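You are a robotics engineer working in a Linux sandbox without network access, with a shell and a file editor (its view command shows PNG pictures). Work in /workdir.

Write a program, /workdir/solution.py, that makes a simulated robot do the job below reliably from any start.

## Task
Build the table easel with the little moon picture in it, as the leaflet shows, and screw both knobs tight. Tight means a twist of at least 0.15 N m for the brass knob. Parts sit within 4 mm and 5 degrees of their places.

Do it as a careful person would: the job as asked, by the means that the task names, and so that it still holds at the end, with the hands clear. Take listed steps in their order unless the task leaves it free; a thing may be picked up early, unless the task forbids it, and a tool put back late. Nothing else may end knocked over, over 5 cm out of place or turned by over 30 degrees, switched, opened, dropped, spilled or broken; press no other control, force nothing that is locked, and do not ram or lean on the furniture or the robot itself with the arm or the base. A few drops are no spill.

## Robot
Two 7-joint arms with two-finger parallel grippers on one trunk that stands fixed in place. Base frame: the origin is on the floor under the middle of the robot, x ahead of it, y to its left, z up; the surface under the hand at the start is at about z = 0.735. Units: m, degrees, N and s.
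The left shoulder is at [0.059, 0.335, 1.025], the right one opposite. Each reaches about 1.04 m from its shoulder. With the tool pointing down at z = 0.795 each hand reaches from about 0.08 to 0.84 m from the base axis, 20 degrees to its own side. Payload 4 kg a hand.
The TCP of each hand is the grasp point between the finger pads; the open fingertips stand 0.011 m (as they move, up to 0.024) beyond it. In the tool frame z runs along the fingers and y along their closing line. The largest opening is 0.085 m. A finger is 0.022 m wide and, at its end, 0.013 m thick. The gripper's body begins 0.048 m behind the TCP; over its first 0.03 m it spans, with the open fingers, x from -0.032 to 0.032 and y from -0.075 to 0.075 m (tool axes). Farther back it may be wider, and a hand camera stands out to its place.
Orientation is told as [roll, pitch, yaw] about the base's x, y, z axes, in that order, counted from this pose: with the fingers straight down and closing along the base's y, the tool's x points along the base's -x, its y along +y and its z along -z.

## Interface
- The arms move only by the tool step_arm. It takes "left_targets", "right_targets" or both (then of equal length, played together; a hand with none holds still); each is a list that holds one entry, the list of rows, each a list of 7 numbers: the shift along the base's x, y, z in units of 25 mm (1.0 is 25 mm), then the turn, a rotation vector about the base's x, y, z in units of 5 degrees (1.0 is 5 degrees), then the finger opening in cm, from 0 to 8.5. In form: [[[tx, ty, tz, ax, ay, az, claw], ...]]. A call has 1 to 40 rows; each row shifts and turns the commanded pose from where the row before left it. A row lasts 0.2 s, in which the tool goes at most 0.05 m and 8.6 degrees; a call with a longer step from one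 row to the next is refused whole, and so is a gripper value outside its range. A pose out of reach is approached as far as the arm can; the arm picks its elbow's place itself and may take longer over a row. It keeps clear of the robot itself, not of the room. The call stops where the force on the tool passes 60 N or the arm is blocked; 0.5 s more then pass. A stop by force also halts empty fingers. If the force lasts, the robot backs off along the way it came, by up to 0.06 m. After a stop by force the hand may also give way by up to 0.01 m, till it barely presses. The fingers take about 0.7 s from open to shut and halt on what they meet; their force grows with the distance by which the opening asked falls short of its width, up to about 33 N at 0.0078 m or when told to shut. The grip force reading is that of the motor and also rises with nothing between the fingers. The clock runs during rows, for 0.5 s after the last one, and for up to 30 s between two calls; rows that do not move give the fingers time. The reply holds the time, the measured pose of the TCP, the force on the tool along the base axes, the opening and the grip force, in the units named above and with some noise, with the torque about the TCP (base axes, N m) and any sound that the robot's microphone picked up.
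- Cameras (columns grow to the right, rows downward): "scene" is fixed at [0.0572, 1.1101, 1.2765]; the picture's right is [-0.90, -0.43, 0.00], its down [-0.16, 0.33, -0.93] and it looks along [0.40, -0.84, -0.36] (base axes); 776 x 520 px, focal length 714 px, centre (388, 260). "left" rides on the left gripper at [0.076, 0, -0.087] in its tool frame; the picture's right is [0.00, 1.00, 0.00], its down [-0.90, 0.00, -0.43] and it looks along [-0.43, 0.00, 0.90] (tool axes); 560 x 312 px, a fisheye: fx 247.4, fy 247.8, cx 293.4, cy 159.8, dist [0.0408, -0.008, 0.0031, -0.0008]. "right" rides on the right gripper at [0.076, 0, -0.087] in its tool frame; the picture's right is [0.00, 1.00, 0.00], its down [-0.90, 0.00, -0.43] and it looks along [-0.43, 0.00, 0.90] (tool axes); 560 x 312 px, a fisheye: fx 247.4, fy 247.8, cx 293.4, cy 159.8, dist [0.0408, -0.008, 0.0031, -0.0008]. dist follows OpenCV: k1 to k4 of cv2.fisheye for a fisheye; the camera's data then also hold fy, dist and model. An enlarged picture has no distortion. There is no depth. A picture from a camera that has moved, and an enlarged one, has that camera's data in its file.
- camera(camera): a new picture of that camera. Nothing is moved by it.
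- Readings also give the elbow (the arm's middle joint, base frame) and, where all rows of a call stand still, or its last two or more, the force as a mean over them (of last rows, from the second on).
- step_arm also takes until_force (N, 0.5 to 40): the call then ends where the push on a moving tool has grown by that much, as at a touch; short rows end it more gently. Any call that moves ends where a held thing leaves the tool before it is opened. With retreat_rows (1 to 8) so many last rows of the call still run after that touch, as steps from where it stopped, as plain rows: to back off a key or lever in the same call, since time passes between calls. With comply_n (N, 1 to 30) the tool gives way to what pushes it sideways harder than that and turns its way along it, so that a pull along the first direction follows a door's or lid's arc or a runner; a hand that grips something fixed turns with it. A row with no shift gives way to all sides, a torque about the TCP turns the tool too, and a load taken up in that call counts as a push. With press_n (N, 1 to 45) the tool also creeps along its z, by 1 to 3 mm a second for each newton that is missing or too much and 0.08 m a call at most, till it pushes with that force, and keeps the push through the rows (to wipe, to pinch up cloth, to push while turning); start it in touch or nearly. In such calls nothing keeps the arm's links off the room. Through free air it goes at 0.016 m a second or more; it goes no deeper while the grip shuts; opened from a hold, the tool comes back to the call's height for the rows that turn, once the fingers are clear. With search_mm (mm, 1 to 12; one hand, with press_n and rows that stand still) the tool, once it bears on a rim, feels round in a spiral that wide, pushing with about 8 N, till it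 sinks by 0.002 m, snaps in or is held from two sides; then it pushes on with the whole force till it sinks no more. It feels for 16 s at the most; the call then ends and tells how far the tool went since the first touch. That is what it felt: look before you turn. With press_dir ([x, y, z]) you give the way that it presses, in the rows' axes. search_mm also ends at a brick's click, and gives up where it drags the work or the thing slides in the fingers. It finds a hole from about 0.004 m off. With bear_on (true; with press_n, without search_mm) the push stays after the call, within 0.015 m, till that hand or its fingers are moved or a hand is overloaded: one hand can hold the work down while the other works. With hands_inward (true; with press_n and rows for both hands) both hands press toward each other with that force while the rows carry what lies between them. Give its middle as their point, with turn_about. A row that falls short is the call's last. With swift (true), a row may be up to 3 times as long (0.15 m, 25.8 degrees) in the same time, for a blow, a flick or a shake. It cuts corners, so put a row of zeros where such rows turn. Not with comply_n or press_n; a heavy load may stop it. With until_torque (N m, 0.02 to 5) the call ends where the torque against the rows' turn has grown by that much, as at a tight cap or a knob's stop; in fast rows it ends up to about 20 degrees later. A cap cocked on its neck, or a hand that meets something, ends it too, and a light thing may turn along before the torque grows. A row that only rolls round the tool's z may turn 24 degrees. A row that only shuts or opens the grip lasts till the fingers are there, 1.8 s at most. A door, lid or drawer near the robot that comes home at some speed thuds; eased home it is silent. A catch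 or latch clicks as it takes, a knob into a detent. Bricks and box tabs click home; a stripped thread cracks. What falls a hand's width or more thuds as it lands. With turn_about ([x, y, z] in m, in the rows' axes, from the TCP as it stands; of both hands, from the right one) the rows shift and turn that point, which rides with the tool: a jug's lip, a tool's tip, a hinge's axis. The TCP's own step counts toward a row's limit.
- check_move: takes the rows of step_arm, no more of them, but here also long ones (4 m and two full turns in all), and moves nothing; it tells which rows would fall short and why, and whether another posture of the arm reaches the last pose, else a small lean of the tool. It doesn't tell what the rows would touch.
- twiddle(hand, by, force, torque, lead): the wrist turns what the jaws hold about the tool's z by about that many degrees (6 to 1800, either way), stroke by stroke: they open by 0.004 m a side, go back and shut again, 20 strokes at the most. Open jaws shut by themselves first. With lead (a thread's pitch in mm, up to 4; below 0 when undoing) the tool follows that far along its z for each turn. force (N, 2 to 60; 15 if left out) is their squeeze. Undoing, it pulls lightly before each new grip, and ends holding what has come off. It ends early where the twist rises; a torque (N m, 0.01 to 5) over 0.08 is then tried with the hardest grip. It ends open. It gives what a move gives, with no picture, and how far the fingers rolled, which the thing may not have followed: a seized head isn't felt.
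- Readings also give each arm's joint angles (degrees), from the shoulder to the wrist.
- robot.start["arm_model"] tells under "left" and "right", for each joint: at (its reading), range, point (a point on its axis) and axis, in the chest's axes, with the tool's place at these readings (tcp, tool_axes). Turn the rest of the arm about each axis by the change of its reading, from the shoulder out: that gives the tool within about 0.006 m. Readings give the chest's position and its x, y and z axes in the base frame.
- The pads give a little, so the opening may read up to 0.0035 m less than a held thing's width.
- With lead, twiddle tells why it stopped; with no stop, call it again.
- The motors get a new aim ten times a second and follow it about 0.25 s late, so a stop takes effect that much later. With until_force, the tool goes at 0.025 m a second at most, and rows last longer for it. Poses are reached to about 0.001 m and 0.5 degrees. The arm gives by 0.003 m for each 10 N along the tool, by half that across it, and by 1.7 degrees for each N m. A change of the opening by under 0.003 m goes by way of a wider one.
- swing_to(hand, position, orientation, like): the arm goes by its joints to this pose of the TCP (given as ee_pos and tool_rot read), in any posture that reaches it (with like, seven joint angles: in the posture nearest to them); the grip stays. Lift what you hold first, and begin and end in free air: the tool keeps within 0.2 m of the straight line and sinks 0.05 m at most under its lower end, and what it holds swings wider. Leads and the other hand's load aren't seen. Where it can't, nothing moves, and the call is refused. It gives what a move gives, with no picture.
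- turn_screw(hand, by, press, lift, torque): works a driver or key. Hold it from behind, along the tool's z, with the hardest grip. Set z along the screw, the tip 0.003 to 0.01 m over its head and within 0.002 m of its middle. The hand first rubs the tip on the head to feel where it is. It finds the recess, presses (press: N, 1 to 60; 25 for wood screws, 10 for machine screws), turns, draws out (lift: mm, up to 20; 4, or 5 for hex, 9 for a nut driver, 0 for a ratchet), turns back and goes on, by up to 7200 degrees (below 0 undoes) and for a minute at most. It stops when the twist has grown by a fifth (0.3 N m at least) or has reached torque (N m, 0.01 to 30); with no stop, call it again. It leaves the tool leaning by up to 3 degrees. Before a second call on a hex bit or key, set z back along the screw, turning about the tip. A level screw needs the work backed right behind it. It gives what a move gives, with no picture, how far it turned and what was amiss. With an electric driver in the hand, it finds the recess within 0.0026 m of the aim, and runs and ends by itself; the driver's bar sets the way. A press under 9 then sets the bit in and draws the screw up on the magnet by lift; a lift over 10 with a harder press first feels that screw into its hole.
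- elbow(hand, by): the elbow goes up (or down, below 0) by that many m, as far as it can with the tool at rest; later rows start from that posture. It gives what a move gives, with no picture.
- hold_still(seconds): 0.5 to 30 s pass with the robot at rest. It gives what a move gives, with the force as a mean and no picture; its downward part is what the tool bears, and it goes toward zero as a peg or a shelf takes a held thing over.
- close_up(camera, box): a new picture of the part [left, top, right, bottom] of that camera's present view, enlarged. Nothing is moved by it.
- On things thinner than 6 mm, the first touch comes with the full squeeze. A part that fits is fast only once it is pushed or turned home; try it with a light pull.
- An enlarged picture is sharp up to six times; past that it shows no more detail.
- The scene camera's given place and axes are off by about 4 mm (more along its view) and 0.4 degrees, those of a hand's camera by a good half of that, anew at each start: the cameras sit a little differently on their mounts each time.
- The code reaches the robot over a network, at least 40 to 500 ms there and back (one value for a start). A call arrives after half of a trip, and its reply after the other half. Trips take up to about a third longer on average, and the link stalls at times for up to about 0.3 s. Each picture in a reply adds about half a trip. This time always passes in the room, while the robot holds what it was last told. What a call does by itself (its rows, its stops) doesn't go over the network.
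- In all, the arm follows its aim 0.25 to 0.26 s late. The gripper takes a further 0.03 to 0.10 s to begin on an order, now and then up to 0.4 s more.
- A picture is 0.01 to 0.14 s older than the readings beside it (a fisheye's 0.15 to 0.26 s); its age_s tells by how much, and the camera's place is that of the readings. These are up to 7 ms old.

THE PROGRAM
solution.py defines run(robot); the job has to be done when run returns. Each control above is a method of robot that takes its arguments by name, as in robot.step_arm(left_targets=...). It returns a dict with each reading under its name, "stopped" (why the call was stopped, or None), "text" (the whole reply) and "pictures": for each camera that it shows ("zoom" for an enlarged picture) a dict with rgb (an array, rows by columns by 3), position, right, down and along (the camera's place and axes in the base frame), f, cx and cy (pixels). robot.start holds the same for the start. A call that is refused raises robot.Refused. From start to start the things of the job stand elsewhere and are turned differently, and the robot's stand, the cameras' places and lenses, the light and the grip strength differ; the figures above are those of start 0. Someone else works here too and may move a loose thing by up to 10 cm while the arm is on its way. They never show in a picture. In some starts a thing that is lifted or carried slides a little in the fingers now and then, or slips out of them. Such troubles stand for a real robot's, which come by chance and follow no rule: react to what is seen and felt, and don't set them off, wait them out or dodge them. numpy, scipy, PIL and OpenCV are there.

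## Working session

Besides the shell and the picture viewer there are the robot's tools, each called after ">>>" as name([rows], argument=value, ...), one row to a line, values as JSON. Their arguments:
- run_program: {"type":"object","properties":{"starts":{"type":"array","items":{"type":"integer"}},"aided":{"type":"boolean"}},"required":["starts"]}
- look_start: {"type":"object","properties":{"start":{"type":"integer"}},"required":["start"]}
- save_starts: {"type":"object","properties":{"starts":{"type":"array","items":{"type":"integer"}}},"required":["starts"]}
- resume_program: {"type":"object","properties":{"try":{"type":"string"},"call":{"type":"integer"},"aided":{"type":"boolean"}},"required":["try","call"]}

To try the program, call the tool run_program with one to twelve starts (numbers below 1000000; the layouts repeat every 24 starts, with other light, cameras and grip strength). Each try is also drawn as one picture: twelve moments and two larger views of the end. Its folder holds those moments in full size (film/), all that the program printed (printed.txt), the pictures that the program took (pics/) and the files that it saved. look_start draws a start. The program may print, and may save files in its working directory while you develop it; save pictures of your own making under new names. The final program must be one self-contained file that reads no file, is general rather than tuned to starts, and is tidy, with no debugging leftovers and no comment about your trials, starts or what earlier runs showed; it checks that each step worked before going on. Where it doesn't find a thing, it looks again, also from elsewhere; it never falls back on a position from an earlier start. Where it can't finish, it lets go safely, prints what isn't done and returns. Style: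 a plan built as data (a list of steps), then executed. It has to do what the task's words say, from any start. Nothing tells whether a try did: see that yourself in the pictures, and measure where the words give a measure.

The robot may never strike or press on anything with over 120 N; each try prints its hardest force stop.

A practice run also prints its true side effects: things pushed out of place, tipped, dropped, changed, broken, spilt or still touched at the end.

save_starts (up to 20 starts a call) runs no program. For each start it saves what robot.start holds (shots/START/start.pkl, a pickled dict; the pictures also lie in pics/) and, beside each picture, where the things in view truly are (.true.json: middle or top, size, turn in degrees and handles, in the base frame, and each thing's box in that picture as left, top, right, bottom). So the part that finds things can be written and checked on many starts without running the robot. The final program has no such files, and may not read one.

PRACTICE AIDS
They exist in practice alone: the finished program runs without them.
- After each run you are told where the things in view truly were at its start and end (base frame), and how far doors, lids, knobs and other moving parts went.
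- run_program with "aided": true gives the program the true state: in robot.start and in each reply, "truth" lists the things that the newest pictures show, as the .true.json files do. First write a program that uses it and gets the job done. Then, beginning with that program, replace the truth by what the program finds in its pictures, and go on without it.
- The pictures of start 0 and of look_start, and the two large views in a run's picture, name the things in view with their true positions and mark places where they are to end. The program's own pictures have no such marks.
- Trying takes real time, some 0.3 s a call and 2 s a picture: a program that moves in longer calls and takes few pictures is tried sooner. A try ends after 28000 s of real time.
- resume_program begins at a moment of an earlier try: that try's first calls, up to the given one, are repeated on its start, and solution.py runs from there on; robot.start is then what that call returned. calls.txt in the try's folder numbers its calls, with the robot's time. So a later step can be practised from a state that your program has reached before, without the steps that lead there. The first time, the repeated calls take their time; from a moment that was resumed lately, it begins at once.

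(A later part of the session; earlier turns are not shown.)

```bash
cd /workdir; cat > dev/sub.py <<'EOF'
def sub(f,a,b):
    f='/workdir/'+f; s=open(f).read(); assert s.count(a)==1,(f,a,s.count(a)); open(f,'w').write(s.replace(a,b))
EOF
python3 - <<'EOF'
import sys; sys.path.insert(0,'dev')
from sub import sub
sub('src/70_mounting.py','''        views.append(self.watch(lambda sight: -1.5 * abs(sight @ views[0].pose[:3, 2])))
        see_easel(work, views, ON_TABLE)''','''        see_easel(work, views, ON_TABLE)''')
sub('dev/tail.py','''    return step._replace(action=action)''','''    return step._replace(action=action)''')
sub('dev/tail.py',"first, state, log.start = _U(f).load()","_, state, log.start = _U(f).load()")
sub('dev/tail.py',"PLAN[:] = steps[first:_LAST]","PLAN[:] = steps[:_LAST]")
sub('dev/tail.py',"    first = 0\n","")
sub('dev/tail.py',"            _EXP(work)\n        PLAN[:] = [Step('experiment', exp, ())]","            _state['done'] = True; _EXP(work)\n        PLAN[:] = [Step('experiment', exp, (), lambda w: 'done' in _state)]")
sub('dev/tail.py',"def _checkpointed(k, step):",'''_sits = sits
def sits(work, part, in_base, views):
    ok = _sits(work, part, in_base, views)
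    target, tilt = work.one(BASE).pose @ in_base, 0.02 if part.shape is KNOB else 2
    pose = fit(part.shape, target, views, work.screens(part), spread=(2, 2, 3, tilt, tilt, tilt), pivot=target @ frame(part.shape.middle), windows=COARSE[2:])
    _note('   sits', part.shape.name, ok, _fmt(inverse(target @ frame(part.shape.middle)) @ pose @ frame(part.shape.middle)), [round(float(support(part.shape, pose, [v], work.screens(part), 1.0)[1]), 2) for v in views])
    return ok
_pick_up = pick_up
def pick_up(work, move):
    _note('   MOVE', move.part.shape.name, move.arm.name, 'grip', _fmt(move.grip.pose), 'from', _fmt(move.part.pose), 'to', _fmt(move.target), 'mount' if move.place is not None else 'SHIFT')
    return _pick_up(work, move)
def _checkpointed(k, step):''')
s=open('dev/kin.py').read()
i=s.index("_pick=pick_up"); 
s=s[:i]+'''G['confirm']=lambda work,arm,part,in_base,views:setattr(part,'local',in_base)
G['has_moved']=lambda *a:False
def _rd(work,arm,seated):
    for k in range(2): regrip(work,arm,seated,-STROKE); roll(work,arm,STROKE-arm.joints[6])
G['run_down']=_rd
_pick=pick_up
def pick(work,move):
    work.robot.want=move.grip.width; part=move.part
    p=part.pose@move.grip.pose; q=move.target@move.grip.pose
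    work.note.append('%s:%s%d/%d'%(part.shape.name.split()[-1][:3],move.arm.name[0].upper(),np.degrees(np.arccos(-p[2,2].clip(-1,1))),np.degrees(np.arccos(-q[2,2].clip(-1,1))))+('' if move.place is not None else '*(%d,%d,%d)'%(*(move.target-part.pose)[:2,3]*1e3,angle_between(move.target,part.pose))))
    return _pick(work,move)
G['pick_up']=pick
_feel=Workplace.feel
def feel(self,arm,goal,force,pace=.005,**o):
    if pace==.0007: goal=goal@shift(z=-.006)
    return _feel(self,arm,goal,force,pace,**o)
Workplace.feel=feel
def sim(s,jig=None):
    r=Fake(pickle.load(open(f'/workdir/shots/{s}/start.pkl','rb'))); work=Workplace(r); work.note=[]; t0=time.time(); res='ok'; n=0
    try:
        setup(work,layout(s),jig)
        while (st:=first(st for st in PLAN if not st.done(work))):
            n+=1; st.action(work,*st.arguments)
            if n>22: raise Trouble('loop')
        clear_hands(work)
    except Trouble as e: res='FAIL %s <%s>'%(e,'/'.join(f.name for f in traceback.extract_tb(e.__traceback__)[1:]))
    print(s,res,' '.join(work.note),'sw%d el%d t%d cpu%d'%(r.swings,r.elbows,r.clock,time.time()-t0),flush=True); return work
if __name__=='__main__':
    for s in map(int,sys.argv[1:]): sim(s)
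'''
open('dev/kin.py','w').write(s)
EOF
./build.sh dev; cd dev; time ./kall.sh kin.py 0 1 2 3 4 5 6 7 8 9 10 11 12 13 14 15 16 17 18 19
```

```text
0 FAIL there is no way to move the picture <mount/next_move> mas:L11/88 mas:L0/0*(-5,-43,45) mas:L25/75 led:L0/10 sw1 el3 t224 cpu17
2 FAIL there is no way to move the picture <mount/next_move> bas:L10/10*(-2,-37,59) mas:L0/90 mas:L0/0*(-38,30,0) mas:L0/100 led:R0/10 sw0 el4 t242 cpu10
Traceback (most recent call last):
  File "/workdir/dev/kin.py", line 90, in <module>
    for s in map(int,sys.argv[1:]): sim(s)
                                    ~~~^^^
  File "/workdir/dev/kin.py", line 84, in sim
    n+=1; st.action(work,*st.arguments)
          ~~~~~~~~~^^^^^^^^^^^^^^^^^^^^
  File "/tmp/all.py", line 1715, in mount
    Insertion(work, fitting, move).carry_out()
    ~~~~~~~~~~~~~~~~~~~~~~~~~~~~~~~~~~~~~~~~^^
  File "/tmp/all.py", line 1605, in carry_out
    if self.start_thread() if part.shape is KNOB else self.push_home():
       ~~~~~~~~~~~~~~~~~^^
  File "/tmp/all.py", line 1590, in start_thread
    roll(work, arm, -STROKE - arm.joints[6], until_torque=0.3)
    ~~~~^^^^^^^^^^^^^^^^^^^^^^^^^^^^^^^^^^^^^^^^^^^^^^^^^^^^^^
  File "/tmp/all.py", line 1640, in roll
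    return work.drive(arm, [arm.aim @ spin(Z, a) for a in angles], rest=0, **options)
           ~~~~~~~~~~^^^^^^^^^^^^^^^^^^^^^^^^^^^^^^^^^^^^^^^^^^^^^^^^^^^^^^^^^^^^^^^^
  File "/tmp/all.py", line 909, in drive
    reply = self.order(arm, 'step_arm', aim, **{f'{arm.name}_targets': [arm.rows(leg)]}, **options)
  File "/tmp/all.py", line 885, in order
    reply = getattr(self.robot, control)(**arguments)
  File "/workdir/dev/kin.py", line 29, in step_arm
    assert np.linalg.norm(r[:3])<=2 and np.linalg.norm(r[3:6])*5<=8.6,r
           ^^^^^^^^^^^^^^^^^^^^^^^^^^^^^^^^^^^^^^^^^^^^^^^^^^^^^^^^^^
AssertionError: [0.0, 0.0, 0.0, -0.33005631992948153, 0.11364750489248845, 1.8563018655077301, 0.0]
Traceback (most recent call last):
  File "/workdir/dev/kin.py", line 90, in <module>
    for s in map(int,sys.argv[1:]): sim(s)
                                    ~~~^^^
  File "/workdir/dev/kin.py", line 84, in sim
    n+=1; st.action(work,*st.arguments)
          ~~~~~~~~~^^^^^^^^^^^^^^^^^^^^
  File "/tmp/all.py", line 1715, in mount
    Insertion(work, fitting, move).carry_out()
    ~~~~~~~~~~~~~~~~~~~~~~~~~~~~~~~~~~~~~~~~^^
  File "/tmp/all.py", line 1605, in carry_out
    if self.start_thread() if part.shape is KNOB else self.push_home():
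       ~~~~~~~~~~~~~~~~~^^
  File "/tmp/all.py", line 1590, in start_thread
    roll(work, arm, -STROKE - arm.joints[6], until_torque=0.3)
    ~~~~^^^^^^^^^^^^^^^^^^^^^^^^^^^^^^^^^^^^^^^^^^^^^^^^^^^^^^
  File "/tmp/all.py", line 1640, in roll
    return work.drive(arm, [arm.aim @ spin(Z, a) for a in angles], rest=0, **options)
           ~~~~~~~~~~^^^^^^^^^^^^^^^^^^^^^^^^^^^^^^^^^^^^^^^^^^^^^^^^^^^^^^^^^^^^^^^^
  File "/tmp/all.py", line 909, in drive
    reply = self.order(arm, 'step_arm', aim, **{f'{arm.name}_targets': [arm.rows(leg)]}, **options)
  File "/tmp/all.py", line 885, in order
    reply = getattr(self.robot, control)(**arguments)
  File "/workdir/dev/kin.py", line 29, in step_arm
    assert np.linalg.norm(r[:3])<=2 and np.linalg.norm(r[3:6])*5<=8.6,r
           ^^^^^^^^^^^^^^^^^^^^^^^^^^^^^^^^^^^^^^^^^^^^^^^^^^^^^^^^^^
AssertionError: [0.0, 0.0, 0.0, -0.3609542257763451, 0.0, 1.9194762550097626, 0.0]
Traceback (most recent call last):
  File "/workdir/dev/kin.py", line 90, in <module>
    for s in map(int,sys.argv[1:]): sim(s)
                                    ~~~^^^
  File "/workdir/dev/kin.py", line 84, in sim
    n+=1; st.action(work,*st.arguments)
          ~~~~~~~~~^^^^^^^^^^^^^^^^^^^^
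  File "/tmp/all.py", line 1715, in mount
    Insertion(work, fitting, move).carry_out()
    ~~~~~~~~~~~~~~~~~~~~~~~~~~~~~~~~~~~~~~~~^^
  File "/tmp/all.py", line 1605, in carry_out
    if self.start_thread() if part.shape is KNOB else self.push_home():
       ~~~~~~~~~~~~~~~~~^^
  File "/tmp/all.py", line 1590, in start_thread
    roll(work, arm, -STROKE - arm.joints[6], until_torque=0.3)
    ~~~~^^^^^^^^^^^^^^^^^^^^^^^^^^^^^^^^^^^^^^^^^^^^^^^^^^^^^^
  File "/tmp/all.py", line 1640, in roll
    return work.drive(arm, [arm.aim @ spin(Z, a) for a in angles], rest=0, **options)
           ~~~~~~~~~~^^^^^^^^^^^^^^^^^^^^^^^^^^^^^^^^^^^^^^^^^^^^^^^^^^^^^^^^^^^^^^^^
  File "/tmp/all.py", line 909, in drive
    reply = self.order(arm, 'step_arm', aim, **{f'{arm.name}_targets': [arm.rows(leg)]}, **options)
  File "/tmp/all.py", line 885, in order
    reply = getattr(self.robot, control)(**arguments)
  File "/workdir/dev/kin.py", line 29, in step_arm
    assert np.linalg.norm(r[:3])<=2 and np.linalg.norm(r[3:6])*5<=8.6,r
           ^^^^^^^^^^^^^^^^^^^^^^^^^^^^^^^^^^^^^^^^^^^^^^^^^^^^^^^^^^
AssertionError: [0.0, 0.0, 0.0, 0.00622854093391476, 0.3568328711195911, 1.8978488367420705, 0.0]
Traceback (most recent call last):
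  File "/workdir/dev/kin.py", line 90, in <module>
    for s in map(int,sys.argv[1:]): sim(s)
                                    ~~~^^^
  File "/workdir/dev/kin.py", line 84, in sim
    n+=1; st.action(work,*st.arguments)
          ~~~~~~~~~^^^^^^^^^^^^^^^^^^^^
  File "/tmp/all.py", line 1715, in mount
    Insertion(work, fitting, move).carry_out()
    ~~~~~~~~~~~~~~~~~~~~~~~~~~~~~~~~~~~~~~~~^^
  File "/tmp/all.py", line 1605, in carry_out
    if self.start_thread() if part.shape is KNOB else self.push_home():
       ~~~~~~~~~~~~~~~~~^^
  File "/tmp/all.py", line 1590, in start_thread
    roll(work, arm, -STROKE - arm.joints[6], until_torque=0.3)
    ~~~~^^^^^^^^^^^^^^^^^^^^^^^^^^^^^^^^^^^^^^^^^^^^^^^^^^^^^^
  File "/tmp/all.py", line 1640, in roll
    return work.drive(arm, [arm.aim @ spin(Z, a) for a in angles], rest=0, **options)
           ~~~~~~~~~~^^^^^^^^^^^^^^^^^^^^^^^^^^^^^^^^^^^^^^^^^^^^^^^^^^^^^^^^^^^^^^^^
  File "/tmp/all.py", line 909, in drive
    reply = self.order(arm, 'step_arm', aim, **{f'{arm.name}_targets': [arm.rows(leg)]}, **options)
  File "/tmp/all.py", line 885, in order
    reply = getattr(self.robot, control)(**arguments)
  File "/workdir/dev/kin.py", line 29, in step_arm
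    assert np.linalg.norm(r[:3])<=2 and np.linalg.norm(r[3:6])*5<=8.6,r
           ^^^^^^^^^^^^^^^^^^^^^^^^^^^^^^^^^^^^^^^^^^^^^^^^^^^^^^^^^^
AssertionError: [0.0, 0.0, 0.0, -0.3662814332785057, -1.59823375733659e-16, 1.9478051886409289, 0.0]
Traceback (most recent call last):
  File "/workdir/dev/kin.py", line 90, in <module>
    for s in map(int,sys.argv[1:]): sim(s)
                                    ~~~^^^
  File "/workdir/dev/kin.py", line 84, in sim
    n+=1; st.action(work,*st.arguments)
          ~~~~~~~~~^^^^^^^^^^^^^^^^^^^^
  File "/tmp/all.py", line 1715, in mount
    Insertion(work, fitting, move).carry_out()
    ~~~~~~~~~~~~~~~~~~~~~~~~~~~~~~~~~~~~~~~~^^
  File "/tmp/all.py", line 1605, in carry_out
    if self.start_thread() if part.shape is KNOB else self.push_home():
       ~~~~~~~~~~~~~~~~~^^
  File "/tmp/all.py", line 1590, in start_thread
    roll(work, arm, -STROKE - arm.joints[6], until_torque=0.3)
    ~~~~^^^^^^^^^^^^^^^^^^^^^^^^^^^^^^^^^^^^^^^^^^^^^^^^^^^^^^
  File "/tmp/all.py", line 1640, in roll
    return work.drive(arm, [arm.aim @ spin(Z, a) for a in angles], rest=0, **options)
           ~~~~~~~~~~^^^^^^^^^^^^^^^^^^^^^^^^^^^^^^^^^^^^^^^^^^^^^^^^^^^^^^^^^^^^^^^^
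  File "/tmp/all.py", line 909, in drive
    reply = self.order(arm, 'step_arm', aim, **{f'{arm.name}_targets': [arm.rows(leg)]}, **options)
  File "/tmp/all.py", line 885, in order
    reply = getattr(self.robot, control)(**arguments)
  File "/workdir/dev/kin.py", line 29, in step_arm
    assert np.linalg.norm(r[:3])<=2 and np.linalg.norm(r[3:6])*5<=8.6,r
           ^^^^^^^^^^^^^^^^^^^^^^^^^^^^^^^^^^^^^^^^^^^^^^^^^^^^^^^^^^
AssertionError: [0.0, 0.0, 0.0, -0.3497765512503997, -1.597530633527915e-16, 1.8600358071451226, 0.0]
Traceback (most recent call last):
  File "/workdir/dev/kin.py", line 90, in <module>
    for s in map(int,sys.argv[1:]): sim(s)
                                    ~~~^^^
  File "/workdir/dev/kin.py", line 84, in sim
    n+=1; st.action(work,*st.arguments)
          ~~~~~~~~~^^^^^^^^^^^^^^^^^^^^
  File "/tmp/all.py", line 1715, in mount
    Insertion(work, fitting, move).carry_out()
    ~~~~~~~~~~~~~~~~~~~~~~~~~~~~~~~~~~~~~~~~^^
  File "/tmp/all.py", line 1605, in carry_out
    if self.start_thread() if part.shape is KNOB else self.push_home():
       ~~~~~~~~~~~~~~~~~^^
  File "/tmp/all.py", line 1590, in start_thread
    roll(work, arm, -STROKE - arm.joints[6], until_torque=0.3)
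    ~~~~^^^^^^^^^^^^^^^^^^^^^^^^^^^^^^^^^^^^^^^^^^^^^^^^^^^^^^
  File "/tmp/all.py", line 1640, in roll
    return work.drive(arm, [arm.aim @ spin(Z, a) for a in angles], rest=0, **options)
           ~~~~~~~~~~^^^^^^^^^^^^^^^^^^^^^^^^^^^^^^^^^^^^^^^^^^^^^^^^^^^^^^^^^^^^^^^^
  File "/tmp/all.py", line 909, in drive
    reply = self.order(arm, 'step_arm', aim, **{f'{arm.name}_targets': [arm.rows(leg)]}, **options)
  File "/tmp/all.py", line 885, in order
    reply = getattr(self.robot, control)(**arguments)
  File "/workdir/dev/kin.py", line 29, in step_arm
    assert np.linalg.norm(r[:3])<=2 and np.linalg.norm(r[3:6])*5<=8.6,r
           ^^^^^^^^^^^^^^^^^^^^^^^^^^^^^^^^^^^^^^^^^^^^^^^^^^^^^^^^^^
AssertionError: [0.0, 0.0, 0.0, -0.34999645952721853, -1.5975397859882657e-16, 1.8612052316468766, 0.0]
9 FAIL there is no way to move the picture <mount/next_move> bas:L10/10*(-20,12,19) mas:L0/90 mas:L0/0*(-24,10,0) mas:L0/100 led:R0/10 sw2 el5 t261 cpu21
Traceback (most recent call last):
  File "/workdir/dev/kin.py", line 90, in <module>
    for s in map(int,sys.argv[1:]): sim(s)
                                    ~~~^^^
  File "/workdir/dev/kin.py", line 84, in sim
    n+=1; st.action(work,*st.arguments)
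          ~~~~~~~~~^^^^^^^^^^^^^^^^^^^^
  File "/tmp/all.py", line 1715, in mount
    Insertion(work, fitting, move).carry_out()
    ~~~~~~~~~~~~~~~~~~~~~~~~~~~~~~~~~~~~~~~~^^
  File "/tmp/all.py", line 1605, in carry_out
    if self.start_thread() if part.shape is KNOB else self.push_home():
       ~~~~~~~~~~~~~~~~~^^
  File "/tmp/all.py", line 1590, in start_thread
    roll(work, arm, -STROKE - arm.joints[6], until_torque=0.3)
    ~~~~^^^^^^^^^^^^^^^^^^^^^^^^^^^^^^^^^^^^^^^^^^^^^^^^^^^^^^
  File "/tmp/all.py", line 1640, in roll
    return work.drive(arm, [arm.aim @ spin(Z, a) for a in angles], rest=0, **options)
           ~~~~~~~~~~^^^^^^^^^^^^^^^^^^^^^^^^^^^^^^^^^^^^^^^^^^^^^^^^^^^^^^^^^^^^^^^^
  File "/tmp/all.py", line 909, in drive
    reply = self.order(arm, 'step_arm', aim, **{f'{arm.name}_targets': [arm.rows(leg)]}, **options)
  File "/tmp/all.py", line 885, in order
    reply = getattr(self.robot, control)(**arguments)
  File "/workdir/dev/kin.py", line 29, in step_arm
    assert np.linalg.norm(r[:3])<=2 and np.linalg.norm(r[3:6])*5<=8.6,r
           ^^^^^^^^^^^^^^^^^^^^^^^^^^^^^^^^^^^^^^^^^^^^^^^^^^^^^^^^^^
AssertionError: [0.0, 0.0, 0.0, -0.3452541279304364, 1.597343704414096e-16, 1.8359865411776704, 0.0]
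Traceback (most recent call last):
  File "/workdir/dev/kin.py", line 90, in <module>
    for s in map(int,sys.argv[1:]): sim(s)
                                    ~~~^^^
  File "/workdir/dev/kin.py", line 84, in sim
    n+=1; st.action(work,*st.arguments)
          ~~~~~~~~~^^^^^^^^^^^^^^^^^^^^
  File "/tmp/all.py", line 1715, in mount
    Insertion(work, fitting, move).carry_out()
    ~~~~~~~~~~~~~~~~~~~~~~~~~~~~~~~~~~~~~~~~^^
  File "/tmp/all.py", line 1605, in carry_out
    if self.start_thread() if part.shape is KNOB else self.push_home():
       ~~~~~~~~~~~~~~~~~^^
  File "/tmp/all.py", line 1590, in start_thread
    roll(work, arm, -STROKE - arm.joints[6], until_torque=0.3)
    ~~~~^^^^^^^^^^^^^^^^^^^^^^^^^^^^^^^^^^^^^^^^^^^^^^^^^^^^^^
  File "/tmp/all.py", line 1640, in roll
    return work.drive(arm, [arm.aim @ spin(Z, a) for a in angles], rest=0, **options)
           ~~~~~~~~~~^^^^^^^^^^^^^^^^^^^^^^^^^^^^^^^^^^^^^^^^^^^^^^^^^^^^^^^^^^^^^^^^
  File "/tmp/all.py", line 909, in drive
    reply = self.order(arm, 'step_arm', aim, **{f'{arm.name}_targets': [arm.rows(leg)]}, **options)
  File "/tmp/all.py", line 885, in order
    reply = getattr(self.robot, control)(**arguments)
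  File "/workdir/dev/kin.py", line 29, in step_arm
    assert np.linalg.norm(r[:3])<=2 and np.linalg.norm(r[3:6])*5<=8.6,r
           ^^^^^^^^^^^^^^^^^^^^^^^^^^^^^^^^^^^^^^^^^^^^^^^^^^^^^^^^^^
AssertionError: [0.0, 0.0, 0.0, -0.3433380040407067, 0.011989627296862149, 1.8269099142393812, 0.0]
Traceback (most recent call last):
  File "/workdir/dev/kin.py", line 90, in <module>
    for s in map(int,sys.argv[1:]): sim(s)
                                    ~~~^^^
  File "/workdir/dev/kin.py", line 84, in sim
    n+=1; st.action(work,*st.arguments)
          ~~~~~~~~~^^^^^^^^^^^^^^^^^^^^
  File "/tmp/all.py", line 1715, in mount
    Insertion(work, fitting, move).carry_out()
    ~~~~~~~~~~~~~~~~~~~~~~~~~~~~~~~~~~~~~~~~^^
  File "/tmp/all.py", line 1605, in carry_out
    if self.start_thread() if part.shape is KNOB else self.push_home():
       ~~~~~~~~~~~~~~~~~^^
  File "/tmp/all.py", line 1597, in start_thread
    roll(work, arm, STROKE - arm.joints[6], until_torque=0.1)
    ~~~~^^^^^^^^^^^^^^^^^^^^^^^^^^^^^^^^^^^^^^^^^^^^^^^^^^^^^
  File "/tmp/all.py", line 1640, in roll
    return work.drive(arm, [arm.aim @ spin(Z, a) for a in angles], rest=0, **options)
           ~~~~~~~~~~^^^^^^^^^^^^^^^^^^^^^^^^^^^^^^^^^^^^^^^^^^^^^^^^^^^^^^^^^^^^^^^^
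  File "/tmp/all.py", line 909, in drive
    reply = self.order(arm, 'step_arm', aim, **{f'{arm.name}_targets': [arm.rows(leg)]}, **options)
  File "/tmp/all.py", line 885, in order
    reply = getattr(self.robot, control)(**arguments)
  File "/workdir/dev/kin.py", line 29, in step_arm
    assert np.linalg.norm(r[:3])<=2 and np.linalg.norm(r[3:6])*5<=8.6,r
           ^^^^^^^^^^^^^^^^^^^^^^^^^^^^^^^^^^^^^^^^^^^^^^^^^^^^^^^^^^
AssertionError: [0.0, 0.0, 0.0, 0.3587302859202317, 0.0, -1.9076498254025605, 0.0]
14 FAIL there is no way to move the picture <mount/next_move> mas:L0/90 mas:L0/90 led:R0/10 sw2 el5 t198 cpu8
13 FAIL there is no way to move the picture <mount/next_move> bas:R10/10*(14,-1,177) mas:L11/88 mas:L11/88 led:R0/10 sw2 el3 t227 cpu38
Traceback (most recent call last):
  File "/workdir/dev/kin.py", line 90, in <module>
    for s in map(int,sys.argv[1:]): sim(s)
                                    ~~~^^^
  File "/workdir/dev/kin.py", line 84, in sim
    n+=1; st.action(work,*st.arguments)
          ~~~~~~~~~^^^^^^^^^^^^^^^^^^^^
  File "/tmp/all.py", line 1715, in mount
    Insertion(work, fitting, move).carry_out()
    ~~~~~~~~~~~~~~~~~~~~~~~~~~~~~~~~~~~~~~~~^^
  File "/tmp/all.py", line 1605, in carry_out
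    if self.start_thread() if part.shape is KNOB else self.push_home():
       ~~~~~~~~~~~~~~~~~^^
  File "/tmp/all.py", line 1590, in start_thread
    roll(work, arm, -STROKE - arm.joints[6], until_torque=0.3)
    ~~~~^^^^^^^^^^^^^^^^^^^^^^^^^^^^^^^^^^^^^^^^^^^^^^^^^^^^^^
  File "/tmp/all.py", line 1640, in roll
    return work.drive(arm, [arm.aim @ spin(Z, a) for a in angles], rest=0, **options)
           ~~~~~~~~~~^^^^^^^^^^^^^^^^^^^^^^^^^^^^^^^^^^^^^^^^^^^^^^^^^^^^^^^^^^^^^^^^
  File "/tmp/all.py", line 909, in drive
    reply = self.order(arm, 'step_arm', aim, **{f'{arm.name}_targets': [arm.rows(leg)]}, **options)
  File "/tmp/all.py", line 885, in order
    reply = getattr(self.robot, control)(**arguments)
  File "/workdir/dev/kin.py", line 29, in step_arm
    assert np.linalg.norm(r[:3])<=2 and np.linalg.norm(r[3:6])*5<=8.6,r
           ^^^^^^^^^^^^^^^^^^^^^^^^^^^^^^^^^^^^^^^^^^^^^^^^^^^^^^^^^^
AssertionError: [0.0, 0.0, 0.0, -0.359128217389992, 0.0, 1.9097659386074135, 0.0]
Traceback (most recent call last):
  File "/workdir/dev/kin.py", line 90, in <module>
    for s in map(int,sys.argv[1:]): sim(s)
                                    ~~~^^^
  File "/workdir/dev/kin.py", line 84, in sim
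    n+=1; st.action(work,*st.arguments)
          ~~~~~~~~~^^^^^^^^^^^^^^^^^^^^
  File "/tmp/all.py", line 1715, in mount
    Insertion(work, fitting, move).carry_out()
    ~~~~~~~~~~~~~~~~~~~~~~~~~~~~~~~~~~~~~~~~^^
  File "/tmp/all.py", line 1605, in carry_out
    if self.start_thread() if part.shape is KNOB else self.push_home():
       ~~~~~~~~~~~~~~~~~^^
  File "/tmp/all.py", line 1590, in start_thread
    roll(work, arm, -STROKE - arm.joints[6], until_torque=0.3)
    ~~~~^^^^^^^^^^^^^^^^^^^^^^^^^^^^^^^^^^^^^^^^^^^^^^^^^^^^^^
  File "/tmp/all.py", line 1640, in roll
    return work.drive(arm, [arm.aim @ spin(Z, a) for a in angles], rest=0, **options)
           ~~~~~~~~~~^^^^^^^^^^^^^^^^^^^^^^^^^^^^^^^^^^^^^^^^^^^^^^^^^^^^^^^^^^^^^^^^
  File "/tmp/all.py", line 909, in drive
    reply = self.order(arm, 'step_arm', aim, **{f'{arm.name}_targets': [arm.rows(leg)]}, **options)
  File "/tmp/all.py", line 885, in order
    reply = getattr(self.robot, control)(**arguments)
  File "/workdir/dev/kin.py", line 29, in step_arm
    assert np.linalg.norm(r[:3])<=2 and np.linalg.norm(r[3:6])*5<=8.6,r
           ^^^^^^^^^^^^^^^^^^^^^^^^^^^^^^^^^^^^^^^^^^^^^^^^^^^^^^^^^^
AssertionError: [0.0, 0.0, 0.0, -0.34664761328336147, 1.5974010399555836e-16, 1.8433967939344869, 0.0]
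Traceback (most recent call last):
  File "/workdir/dev/kin.py", line 90, in <module>
    for s in map(int,sys.argv[1:]): sim(s)
                                    ~~~^^^
  File "/workdir/dev/kin.py", line 84, in sim
    n+=1; st.action(work,*st.arguments)
          ~~~~~~~~~^^^^^^^^^^^^^^^^^^^^
  File "/tmp/all.py", line 1715, in mount
    Insertion(work, fitting, move).carry_out()
    ~~~~~~~~~~~~~~~~~~~~~~~~~~~~~~~~~~~~~~~~^^
  File "/tmp/all.py", line 1605, in carry_out
    if self.start_thread() if part.shape is KNOB else self.push_home():
       ~~~~~~~~~~~~~~~~~^^
  File "/tmp/all.py", line 1590, in start_thread
    roll(work, arm, -STROKE - arm.joints[6], until_torque=0.3)
    ~~~~^^^^^^^^^^^^^^^^^^^^^^^^^^^^^^^^^^^^^^^^^^^^^^^^^^^^^^
  File "/tmp/all.py", line 1640, in roll
    return work.drive(arm, [arm.aim @ spin(Z, a) for a in angles], rest=0, **options)
           ~~~~~~~~~~^^^^^^^^^^^^^^^^^^^^^^^^^^^^^^^^^^^^^^^^^^^^^^^^^^^^^^^^^^^^^^^^
  File "/tmp/all.py", line 909, in drive
    reply = self.order(arm, 'step_arm', aim, **{f'{arm.name}_targets': [arm.rows(leg)]}, **options)
  File "/tmp/all.py", line 885, in order
    reply = getattr(self.robot, control)(**arguments)
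  File "/workdir/dev/kin.py", line 29, in step_arm
    assert np.linalg.norm(r[:3])<=2 and np.linalg.norm(r[3:6])*5<=8.6,r
           ^^^^^^^^^^^^^^^^^^^^^^^^^^^^^^^^^^^^^^^^^^^^^^^^^^^^^^^^^^
AssertionError: [0.0, 0.0, 0.0, 0.08918023499234155, -0.35768238615552933, 1.9603068119350193, 0.0]
Traceback (most recent call last):
  File "/workdir/dev/kin.py", line 90, in <module>
    for s in map(int,sys.argv[1:]): sim(s)
                                    ~~~^^^
  File "/workdir/dev/kin.py", line 84, in sim
    n+=1; st.action(work,*st.arguments)
          ~~~~~~~~~^^^^^^^^^^^^^^^^^^^^
  File "/tmp/all.py", line 1715, in mount
    Insertion(work, fitting, move).carry_out()
    ~~~~~~~~~~~~~~~~~~~~~~~~~~~~~~~~~~~~~~~~^^
  File "/tmp/all.py", line 1605, in carry_out
    if self.start_thread() if part.shape is KNOB else self.push_home():
       ~~~~~~~~~~~~~~~~~^^
  File "/tmp/all.py", line 1590, in start_thread
    roll(work, arm, -STROKE - arm.joints[6], until_torque=0.3)
    ~~~~^^^^^^^^^^^^^^^^^^^^^^^^^^^^^^^^^^^^^^^^^^^^^^^^^^^^^^
  File "/tmp/all.py", line 1640, in roll
    return work.drive(arm, [arm.aim @ spin(Z, a) for a in angles], rest=0, **options)
           ~~~~~~~~~~^^^^^^^^^^^^^^^^^^^^^^^^^^^^^^^^^^^^^^^^^^^^^^^^^^^^^^^^^^^^^^^^
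  File "/tmp/all.py", line 909, in drive
    reply = self.order(arm, 'step_arm', aim, **{f'{arm.name}_targets': [arm.rows(leg)]}, **options)
  File "/tmp/all.py", line 885, in order
    reply = getattr(self.robot, control)(**arguments)
  File "/workdir/dev/kin.py", line 29, in step_arm
    assert np.linalg.norm(r[:3])<=2 and np.linalg.norm(r[3:6])*5<=8.6,r
           ^^^^^^^^^^^^^^^^^^^^^^^^^^^^^^^^^^^^^^^^^^^^^^^^^^^^^^^^^^
AssertionError: [0.0, 0.0, 0.0, -0.02565314162447308, 0.3668570168077549, 1.9556298329462827, 0.0]
Traceback (most recent call last):
  File "/workdir/dev/kin.py", line 90, in <module>
    for s in map(int,sys.argv[1:]): sim(s)
                                    ~~~^^^
  File "/workdir/dev/kin.py", line 84, in sim
    n+=1; st.action(work,*st.arguments)
          ~~~~~~~~~^^^^^^^^^^^^^^^^^^^^
  File "/tmp/all.py", line 1715, in mount
    Insertion(work, fitting, move).carry_out()
    ~~~~~~~~~~~~~~~~~~~~~~~~~~~~~~~~~~~~~~~~^^
  File "/tmp/all.py", line 1605, in carry_out
    if self.start_thread() if part.shape is KNOB else self.push_home():
       ~~~~~~~~~~~~~~~~~^^
  File "/tmp/all.py", line 1590, in start_thread
    roll(work, arm, -STROKE - arm.joints[6], until_torque=0.3)
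    ~~~~^^^^^^^^^^^^^^^^^^^^^^^^^^^^^^^^^^^^^^^^^^^^^^^^^^^^^^
  File "/tmp/all.py", line 1640, in roll
    return work.drive(arm, [arm.aim @ spin(Z, a) for a in angles], rest=0, **options)
           ~~~~~~~~~~^^^^^^^^^^^^^^^^^^^^^^^^^^^^^^^^^^^^^^^^^^^^^^^^^^^^^^^^^^^^^^^^
  File "/tmp/all.py", line 909, in drive
    reply = self.order(arm, 'step_arm', aim, **{f'{arm.name}_targets': [arm.rows(leg)]}, **options)
  File "/tmp/all.py", line 885, in order
    reply = getattr(self.robot, control)(**arguments)
  File "/workdir/dev/kin.py", line 29, in step_arm
    assert np.linalg.norm(r[:3])<=2 and np.linalg.norm(r[3:6])*5<=8.6,r
           ^^^^^^^^^^^^^^^^^^^^^^^^^^^^^^^^^^^^^^^^^^^^^^^^^^^^^^^^^^
AssertionError: [0.0, 0.0, 0.0, -0.34150742016579144, 0.0, 1.8160623622233198, 0.0]
real	4m36.964s
user	8m46.956s
sys	0m3.032s
```

```bash
cd /workdir; python3 - <<'EOF'
import sys; sys.path.insert(0,'dev')
from sub import sub
sub('dev/kin.py',"assert np.linalg.norm(r[:3])<=2 and np.linalg.norm(r[3:6])*5<=8.6,r","assert np.linalg.norm(r[:3])<=2 and np.linalg.norm(r[3:6])*5<=(24 if abs(unit(np.array(r[3:6]))@a.pose[:3,2])>.9999 else 8.6),r")
sub('dev/kin.py',"except Trouble as e: res=","except Exception as e: res=")
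EOF
cd dev; ./kall.sh kin.py 11 7 | tail -5; cd ..; ./build.sh dev
```

```text
11 ok mas:L25/65 mas:L25/65 led:R0/10 pic:L14/18 bar:R0/10 kno:L0/10 kno:L0/10 sw2 el7 t484 cpu30
7 ok bas:L10/10*(31,-5,178) mas:L25/65 mas:L11/88 led:R0/10 pic:L14/18 bar:R0/10 kno:L0/10 kno:L0/10 sw3 el4 t517 cpu32
```

>>> run_program(starts=[35,31,27,28], aided=true)

```text
start 35: the program ran to its end; ended at 273 s after 144 calls; force stops 0; side effects: none; picture: runs/025_start35/film.png
truly, at the start (base frame, m): easel base middle [0.549, -0.004, 0.761], turned 88.0 degrees; easel mast middle [0.573, 0.15, 0.742], turned -87.0 degrees; easel mast middle [0.603, 0.188, 0.742], turned -92.0 degrees; easel ledge middle [0.578, -0.129, 0.744], turned -4.0 degrees; easel top bar middle [0.517, -0.276, 0.744], turned -86.0 degrees; little moon picture middle [0.748, 0.28, 0.798], turned -69.0 degrees; brass knob middle [0.647, 0.237, 0.744], turned 35.0 degrees; brass knob middle [0.668, 0.096, 0.744], turned -11.0 degrees; sealed gold glitter bottle middle [0.53, 0.46, 0.793], turned -90.0 degrees; picture holder middle [0.748, 0.28, 0.75], turned -69.0 degrees; sealed silver metallic bottle middle [0.62, 0.47, 0.786], turned -90.0 degrees; caddy handle middle [0.62, 0.54, 0.791], turned 90.0 degrees; sealed base coat jar middle [0.54, 0.54, 0.772], turned -90.0 degrees; leaflet middle [0.777, -0.15, 0.868], turned -90.0 degrees; wide chip brush middle [0.697, 0.501, 0.751], turned 0.0 degrees
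truly, at the end (base frame, m): easel base middle [0.549, -0.004, 0.761], turned 89.0 degrees; easel mast middle [0.553, -0.054, 0.839], turned 179.0 degrees; easel mast middle [0.555, 0.046, 0.839], turned 179.0 degrees; easel ledge middle [0.578, -0.129, 0.744], turned -4.0 degrees; easel top bar middle [0.517, -0.276, 0.744], turned -86.0 degrees; little moon picture middle [0.748, 0.28, 0.798], turned -69.0 degrees; brass knob middle [0.647, 0.237, 0.744], turned 35.0 degrees; brass knob middle [0.668, 0.096, 0.744], turned -11.0 degrees; sealed gold glitter bottle middle [0.53, 0.46, 0.793], turned -90.0 degrees; sealed silver metallic bottle middle [0.62, 0.47, 0.786], turned -90.0 degrees; caddy handle middle [0.62, 0.54, 0.791], turned 90.0 degrees; sealed base coat jar middle [0.54, 0.54, 0.772], turned -90.0 degrees; wide chip brush middle [0.697, 0.501, 0.751], turned 0.0 degrees; picture holder middle [0.748, 0.28, 0.75], turned -69.0 degrees; leaflet middle [0.777, -0.15, 0.868], turned -90.0 degrees; round mirror bezel middle [0.37, -0.585, 0.742], turned 90.0 degrees
truly, parts that move: left window handle turns from 0 (shut) to 90 (open) degrees: 0 at the start, 0 to 0 on the way, 0 at the end
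find the table
find the parts
put in the first mast
put in the second mast
slide the ledge down the masts
  there is no way to move the ledge
slide the ledge down the masts
  there is no way to move the ledge
slide the ledge down the masts
  there is no way to move the ledge
slide the ledge down the masts
  there is no way to move the ledge
slide the ledge down the masts
  there is no way to move the ledge
slide the ledge down the masts
  there is no way to move the ledge
slide the ledge down the masts
  there is no way to move the ledge
slide the ledge down the masts
  there is no way to move the ledge
not done: slide the ledge down the masts; stand the picture on the ledge; put the top bar on the studs; put the first knob on its stud; screw the first knob tight; put the second knob on its stud; screw the second knob tight

start 31: the program ran to its end; ended at 802 s after 398 calls; force stops 0; side effects: none; picture: runs/025_start31/film.png
truly, at the start (base frame, m): easel base middle [0.548, 0.005, 0.761], turned -92.0 degrees; easel mast middle [0.592, 0.149, 0.742], turned -86.0 degrees; easel mast middle [0.563, 0.186, 0.742], turned -91.0 degrees; easel ledge middle [0.566, -0.14, 0.744], turned 8.0 degrees; easel top bar middle [0.587, -0.325, 0.744], turned 135.0 degrees; little moon picture middle [0.745, 0.211, 0.798], turned -92.0 degrees; brass knob middle [0.502, 0.321, 0.744], turned -169.0 degrees; brass knob middle [0.757, 0.36, 0.744], turned 17.0 degrees; sealed gold glitter bottle middle [0.53, 0.46, 0.793], turned -90.0 degrees; sealed silver metallic bottle middle [0.62, 0.47, 0.786], turned -90.0 degrees; leaflet middle [0.777, -0.15, 0.868], turned -90.0 degrees; picture holder middle [0.745, 0.211, 0.75], turned -92.0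 degrees; caddy handle middle [0.62, 0.54, 0.791], turned 90.0 degrees; sealed base coat jar middle [0.54, 0.54, 0.772], turned -90.0 degrees; wide chip brush middle [0.697, 0.501, 0.751], turned 0.0 degrees
truly, at the end (base frame, m): easel base middle [0.547, -0.001, 0.761], turned 90.0 degrees; easel mast middle [0.552, 0.049, 0.839], turned -90.0 degrees; easel mast middle [0.553, -0.051, 0.839], turned -180.0 degrees; easel ledge middle [0.568, -0.002, 0.794], turned 90.0 degrees; easel top bar middle [0.587, -0.325, 0.744], turned 135.0 degrees; little moon picture middle [0.747, 0.2, 0.798], turned -93.0 degrees; brass knob middle [0.502, 0.321, 0.744], turned -169.0 degrees; brass knob middle [0.757, 0.36, 0.744], turned 17.0 degrees; sealed gold glitter bottle middle [0.53, 0.46, 0.793], turned -90.0 degrees; sealed silver metallic bottle middle [0.62, 0.47, 0.786], turned -90.0 degrees; caddy handle middle [0.62, 0.54, 0.791], turned 90.0 degrees; sealed base coat jar middle [0.54, 0.54, 0.772], turned -90.0 degrees; wide chip brush middle [0.697, 0.501, 0.751], turned 0.0 degrees; leaflet middle [0.777, -0.15, 0.868], turned -90.0 degrees; picture holder middle [0.746, 0.211, 0.75], turned -93.0 degrees; round mirror bezel middle [0.37, -0.585, 0.742], turned 90.0 degrees
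find the table
find the parts
set the base within reach
put in the first mast
put in the second mast
slide the ledge down the masts
stand the picture on the ledge
  the picture is not plain to see in the fingers
stand the picture on the ledge
  the picture is not plain to see in the fingers
stand the picture on the ledge
  the picture is not plain to see in the fingers
stand the picture on the ledge
  the picture is not plain to see in the fingers
stand the picture on the ledge
  the picture is not plain to see in the fingers
stand the picture on the ledge
  the picture is not plain to see in the fingers
stand the picture on the ledge
  the picture is not plain to see in the fingers
stand the picture on the ledge
  the picture is not plain to see in the fingers
not done: stand the picture on the ledge; put the top bar on the studs; put the first knob on its stud; screw the first knob tight; put the second knob on its stud; screw the second knob tight

start 27: the program ran to its end; ended at 1272 s after 621 calls; force stops 0; side effects: none; picture: runs/025_start27/film.png
truly, at the start (base frame, m): easel base middle [0.518, -0.025, 0.761], turned 90.0 degrees; easel mast middle [0.516, 0.101, 0.742], turned -96.0 degrees; easel mast middle [0.556, 0.149, 0.742], turned -85.0 degrees; easel ledge middle [0.518, -0.234, 0.744], turned -9.0 degrees; easel top bar middle [0.505, -0.319, 0.744], turned 170.0 degrees; little moon picture middle [0.733, 0.178, 0.798], turned -84.0 degrees; brass knob middle [0.487, 0.28, 0.744], turned 75.0 degrees; brass knob middle [0.577, 0.207, 0.744], turned -175.0 degrees; sealed gold glitter bottle middle [0.48, 0.41, 0.793], turned -90.0 degrees; leaflet middle [0.727, -0.2, 0.868], turned -90.0 degrees; sealed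 silver metallic bottle middle [0.57, 0.42, 0.786], turned -90.0 degrees; picture holder middle [0.733, 0.178, 0.75], turned -84.0 degrees; caddy handle middle [0.57, 0.49, 0.791], turned 90.0 degrees; wide chip brush middle [0.647, 0.451, 0.751], turned 0.0 degrees; sealed base coat jar middle [0.49, 0.49, 0.772], turned -90.0 degrees; narrow chip brush middle [0.715, 0.451, 0.751], turned 0.0 degrees
truly, at the end (base frame, m): easel base middle [0.515, -0.031, 0.761], turned 86.0 degrees; easel mast middle [0.517, -0.081, 0.839], turned -4.0 degrees; easel mast middle [0.524, 0.018, 0.839], turned -94.0 degrees; easel ledge middle [0.536, -0.033, 0.794], turned 86.0 degrees; easel top bar middle [0.514, -0.032, 0.909], turned 86.0 degrees; little moon picture middle [0.533, -0.032, 0.853], turned 86.0 degrees; brass knob middle [0.5, -0.08, 0.93], turned 113.0 degrees; brass knob middle [0.577, 0.207, 0.744], turned -175.0 degrees; sealed gold glitter bottle middle [0.48, 0.41, 0.793], turned -90.0 degrees; leaflet middle [0.727, -0.2, 0.868], turned -90.0 degrees; sealed silver metallic bottle middle [0.57, 0.42, 0.786], turned -90.0 degrees; caddy handle middle [0.57, 0.49, 0.791], turned 90.0 degrees; sealed base coat jar middle [0.49, 0.49, 0.772], turned -90.0 degrees; wide chip brush middle [0.647, 0.451, 0.751], turned 0.0 degrees; narrow chip brush middle [0.715, 0.451, 0.751], turned 0.0 degrees; brush rest middle [0.695, 0.462, 0.743], turned -90.0 degrees
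find the table
find the parts
put in the first mast
put in the second mast
slide the ledge down the masts
stand the picture on the ledge
  the picture is not plain to see in the fingers
stand the picture on the ledge
  the picture is not plain to see in the fingers
stand the picture on the ledge
  the picture is not plain to see in the fingers
stand the picture on the ledge
  the picture is not plain to see in the fingers
stand the picture on the ledge
  the picture is not plain to see in the fingers
stand the picture on the ledge
  the picture is not plain to see in the fingers
stand the picture on the ledge
put the top bar on the studs
put the first knob on its stud
screw the first knob tight
  the knob does not come tight
screw the first knob tight
  the right arm has no clear way
screw the first knob tight
  the right arm has no clear way
screw the first knob tight
  the right arm has no clear way
screw the first knob tight
  the right arm has no clear way
screw the first knob tight
  the right arm has no clear way
screw the first knob tight
  the right arm has no clear way
screw the first knob tight
  the right arm has no clear way
  the right arm has no clear way
not done: screw the first knob tight; put the second knob on its stud; screw the second knob tight

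start 28: the program ran to its end; ended at 643 s after 316 calls; force stops 0; side effects: none; picture: runs/025_start28/film.png
truly, at the start (base frame, m): easel base middle [0.582, -0.068, 0.761], turned -1.0 degrees; easel mast middle [0.591, 0.037, 0.742], turned -82.0 degrees; easel mast middle [0.58, 0.089, 0.742], turned -93.0 degrees; easel ledge middle [0.559, -0.188, 0.744], turned -6.0 degrees; easel top bar middle [0.573, -0.422, 0.744], turned 37.0 degrees; little moon picture middle [0.758, 0.088, 0.798], turned -102.0 degrees; brass knob middle [0.643, 0.191, 0.744], turned -143.0 degrees; brass knob middle [0.744, 0.228, 0.744], turned -174.0 degrees; sealed gold glitter bottle middle [0.53, 0.36, 0.793], turned -90.0 degrees; sealed silver metallic bottle middle [0.62, 0.37, 0.786], turned -90.0 degrees; leaflet middle [0.777, -0.25, 0.868], turned -90.0 degrees; caddy handle middle [0.62, 0.44, 0.791], turned 90.0 degrees; sealed base coat jar middle [0.54, 0.44, 0.772], turned -90.0 degrees; wide chip brush middle [0.697, 0.401, 0.751], turned 0.0 degrees; picture holder middle [0.758, 0.088, 0.75], turned -102.0 degrees; narrow chip brush middle [0.765, 0.401, 0.751], turned 0.0 degrees
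truly, at the end (base frame, m): easel base middle [0.582, -0.068, 0.761], turned -1.0 degrees; easel mast middle [0.532, -0.073, 0.839], turned -91.0 degrees; easel mast middle [0.632, -0.074, 0.839], turned 179.0 degrees; easel ledge middle [0.582, -0.09, 0.795], turned -1.0 degrees; easel top bar middle [0.582, -0.068, 0.91], turned -1.0 degrees; little moon picture middle [0.582, -0.087, 0.853], turned -1.0 degrees; brass knob middle [0.646, 0.183, 0.744], turned -133.0 degrees; brass knob middle [0.744, 0.228, 0.744], turned -174.0 degrees; sealed gold glitter bottle middle [0.53, 0.36, 0.793], turned -90.0 degrees; caddy handle middle [0.62, 0.44, 0.791], turned 90.0 degrees; sealed silver metallic bottle middle [0.62, 0.37, 0.786], turned -90.0 degrees; sealed base coat jar middle [0.54, 0.44, 0.772], turned -90.0 degrees; wide chip brush middle [0.697, 0.401, 0.751], turned 0.0 degrees; leaflet middle [0.777, -0.25, 0.868], turned -90.0 degrees; brush rest middle [0.745, 0.412, 0.743], turned -90.0 degrees; narrow chip brush middle [0.765, 0.401, 0.751], turned 0.0 degrees
find the table
find the parts
put in the first mast
put in the second mast
  the mast slipped out of the fingers
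put in the second mast
slide the ledge down the masts
stand the picture on the ledge
stand the picture on the ledge
put the top bar on the studs
put the first knob on its stud
  the knob slipped out of the fingers
put the first knob on its stud
  the left arm did not get through
put the first knob on its stud
zero-size array to reduction operation maximum which has no identity action:1913/mount:1710/review:1426/search_table:1366/search:532/guess_by_outline:492/_amax:43
```

```bash
cd /workdir; grep -n "^==\|TROUBLE\|MOVE\|sits" runs/025_start28/trace.txt | cut -c1-220; grep -n "refit picture" runs/025_start31/trace.txt runs/025_start27/trace.txt | cut -c1-200 | head -20
```

```text
1:== 0 find the table call 0 cpu1
16:== 1 find the parts call 14 cpu15
59:== 3 put in the first mast call 46 cpu34
62:   MOVE mast left grip (-20.7 -0.0 101.4 | -180.0 -78.0 -0.0) from (490.3 93.9 742.0 | 178.3 90.0 174.9) to (631.7 -91.5 750.0 | 0.0 -10.0 -91.0) mount
106:   sits mast True (-2.0 -0.4 0.2 | 0.0 -1.9 3.1) [0.89, 0.8]
116:== 4 put in the second mast call 84 cpu38
122:   MOVE mast left grip (-20.7 0.0 101.4 | 180.0 78.0 180.0) from (502.3 24.1 742.0 | 166.1 90.0 173.7) to (534.4 -89.6 750.0 | -10.0 -0.0 -1.5) mount
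135:!! TROUBLE the mast slipped out of the fingers mount/carry_out/go/travel/drive/order
145:== 4 put in the second mast call 99 cpu40
150:   MOVE mast left grip (-20.7 0.0 101.4 | 180.0 78.0 180.0) from (497.9 21.5 742.0 | 141.9 90.0 150.6) to (534.4 -89.6 750.0 | -10.0 -0.0 -1.5) mount
191:   sits mast True (0.7 1.2 1.2 | 0.4 -0.2 -0.2) [0.88, 0.82]
201:== 5 slide the ledge down the masts call 136 cpu44
208:   MOVE ledge right grip (0.0 -26.5 36.6 | 180.0 0.0 -0.0) from (559.4 -181.3 735.0 | 0.0 -0.0 -6.0) to (581.0 -85.1 784.2 | -10.0 -0.0 -1.0) mount
279:   sits ledge True (-0.8 -1.0 1.7 | -0.5 0.1 0.2) [0.9, 0.55]
289:== 6 stand the picture on the ledge call 201 cpu58
295:   MOVE picture holder right grip (0.0 -31.8 18.6 | 180.0 -50.0 90.0) from (758.7 87.2 735.0 | 0.0 0.0 -102.7) to (703.9 120.0 735.0 | 0.0 0.0 -102.7) SHIFT
327:== 6 stand the picture on the ledge call 226 cpu61
331:   MOVE picture left grip (0.0 0.0 111.8 | 180.0 0.0 -0.0) from (703.4 120.3 743.0 | 0.0 0.0 -102.3) to (583.2 -97.5 799.0 | -10.7 0.0 -1.3) mount
369:   sits picture True (0.0 -1.3 -0.0 | -1.4 0.0 -0.2) [0.86, 0.99]
379:== 7 put the top bar on the studs call 259 cpu65
385:   MOVE top bar right grip (0.0 -7.5 23.5 | 180.0 0.0 -0.0) from (568.4 -417.7 735.0 | -0.0 0.0 37.5) to (582.0 -63.2 899.3 | -10.7 0.0 -0.6) mount
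423:   sits top bar True (-2.2 -0.0 1.5 | -0.2 -0.0 -0.2) [0.86, 0.87]
433:== 8 put the first knob on its stud call 294 cpu70
442:   MOVE knob left grip (0.0 0.0 25.2 | 180.0 0.0 -0.0) from (643.3 190.8 735.0 | -0.0 -0.0 0.6) to (635.0 -61.7 917.1 | -10.7 0.0 -0.9) mount
454:!! TROUBLE the knob slipped out of the fingers mount/pick_up/pick_up/drive/order
464:== 8 put the first knob on its stud call 311 cpu72
466:!! TROUBLE the left arm did not get through mount/review/park/go/travel
476:== 8 put the first knob on its stud call 312 cpu72
runs/025_start31/trace.txt:50:   refit picture holder True (746.5 210.9 735.0 | 0.0 -0.0 -91.6) moved (-0.2 0.1 0.0 | 0.0 -0.0 -0.0) [0.57, 0.45, 0.56, 0.0]
runs/025_start31/trace.txt:273:   refit picture True (746.0 211.1 742.9 | -0.2 -0.0 -91.7) moved (-0.4 -0.3 -0.1 | -0.2 0.0 -0.1) [0.95]
runs/025_start31/trace.txt:276:   refit picture True (745.8 212.2 742.9 | -0.2 -0.0 -91.8) moved (-1.1 -0.2 -0.0 | 0.0 -0.0 -0.1) [0.99]
runs/025_start31/trace.txt:292:   refit picture False (598.7 -0.0 843.4 | -10.4 -0.1 90.2) moved (0.0 0.0 0.0 | 0.0 0.0 0.0) [0.19, 0.08]
runs/025_start31/trace.txt:317:   refit picture True (747.0 212.6 742.9 | -0.1 -0.0 -91.3) moved (-0.4 1.2 0.1 | 0.1 -0.0 0.5) [0.94]
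runs/025_start31/trace.txt:320:   refit picture True (746.9 212.3 742.9 | -0.1 -0.0 -91.6) moved (0.3 -0.1 -0.0 | -0.0 0.0 -0.3) [0.99]
runs/025_start31/trace.txt:332:   refit picture True (598.8 -6.2 844.8 | -10.9 2.8 91.7) moved (-3.6 -1.4 -0.1 | -0.4 2.5 1.9) [0.5, 0.3]
runs/025_start31/trace.txt:340:   refit picture False (576.9 -1.2 819.2 | -10.6 -0.1 90.5) moved (0.0 0.0 0.0 | 0.0 0.0 0.0) [0.18, 0.22, 0.39]
runs/025_start31/trace.txt:366:   refit picture True (747.9 209.7 742.6 | -0.1 -0.0 -92.5) moved (2.5 1.0 -0.3 | -0.1 0.0 -0.9) [0.93]
runs/025_start31/trace.txt:369:   refit picture True (747.7 209.7 742.6 | -0.0 -0.0 -92.6) moved (0.0 -0.2 0.0 | 0.1 0.0 -0.2) [0.99]
runs/025_start31/trace.txt:382:   refit picture False (598.8 -0.5 843.8 | -10.7 0.0 90.1) moved (0.0 0.0 0.0 | 0.0 0.0 0.0) [0.15, 0.22]
runs/025_start31/trace.txt:407:   refit picture True (747.7 208.6 742.6 | -0.1 -0.0 -92.4) moved (1.1 0.2 -0.0 | -0.0 -0.0 0.2) [0.95]
runs/025_start31/trace.txt:410:   refit picture True (747.7 209.0 742.7 | -0.1 -0.0 -92.6) moved (-0.4 -0.0 0.0 | -0.0 0.0 -0.1) [0.99]
runs/025_start31/trace.txt:421:   refit picture False (599.0 -0.4 843.1 | -10.5 -0.1 90.4) moved (0.0 0.0 0.0 | 0.0 0.0 0.0) [0.24, 0.2]
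runs/025_start31/trace.txt:446:   refit picture True (747.3 207.9 742.3 | -0.2 -0.0 -92.4) moved (1.0 -0.4 -0.3 | -0.1 0.0 0.1) [0.93]
runs/025_start31/trace.txt:449:   refit picture True (747.7 208.5 742.3 | -0.3 -0.0 -92.6) moved (-0.6 0.3 0.0 | -0.1 -0.0 -0.2) [0.99]
runs/025_start31/trace.txt:460:   refit picture False (597.4 -2.1 842.7 | -10.5 0.1 90.1) moved (0.0 0.0 0.0 | 0.0 0.0 0.0) [0.11, 0.05]
runs/025_start31/trace.txt:485:   refit picture True (746.1 207.4 742.2 | -0.1 -0.0 -92.5) moved (1.2 -1.5 -0.2 | 0.1 0.0 0.1) [0.94]
runs/025_start31/trace.txt:488:   refit picture True (745.8 207.7 742.2 | -0.2 -0.0 -92.6) moved (-0.2 -0.3 0.0 | -0.1 -0.0 -0.1) [0.99]
runs/025_start31/trace.txt:499:   refit picture True (601.1 -7.2 840.0 | -11.2 6.6 90.5) moved (-7.7 -1.8 -4.8 | -0.5 6.3 1.5) [0.47, 0.35]
```

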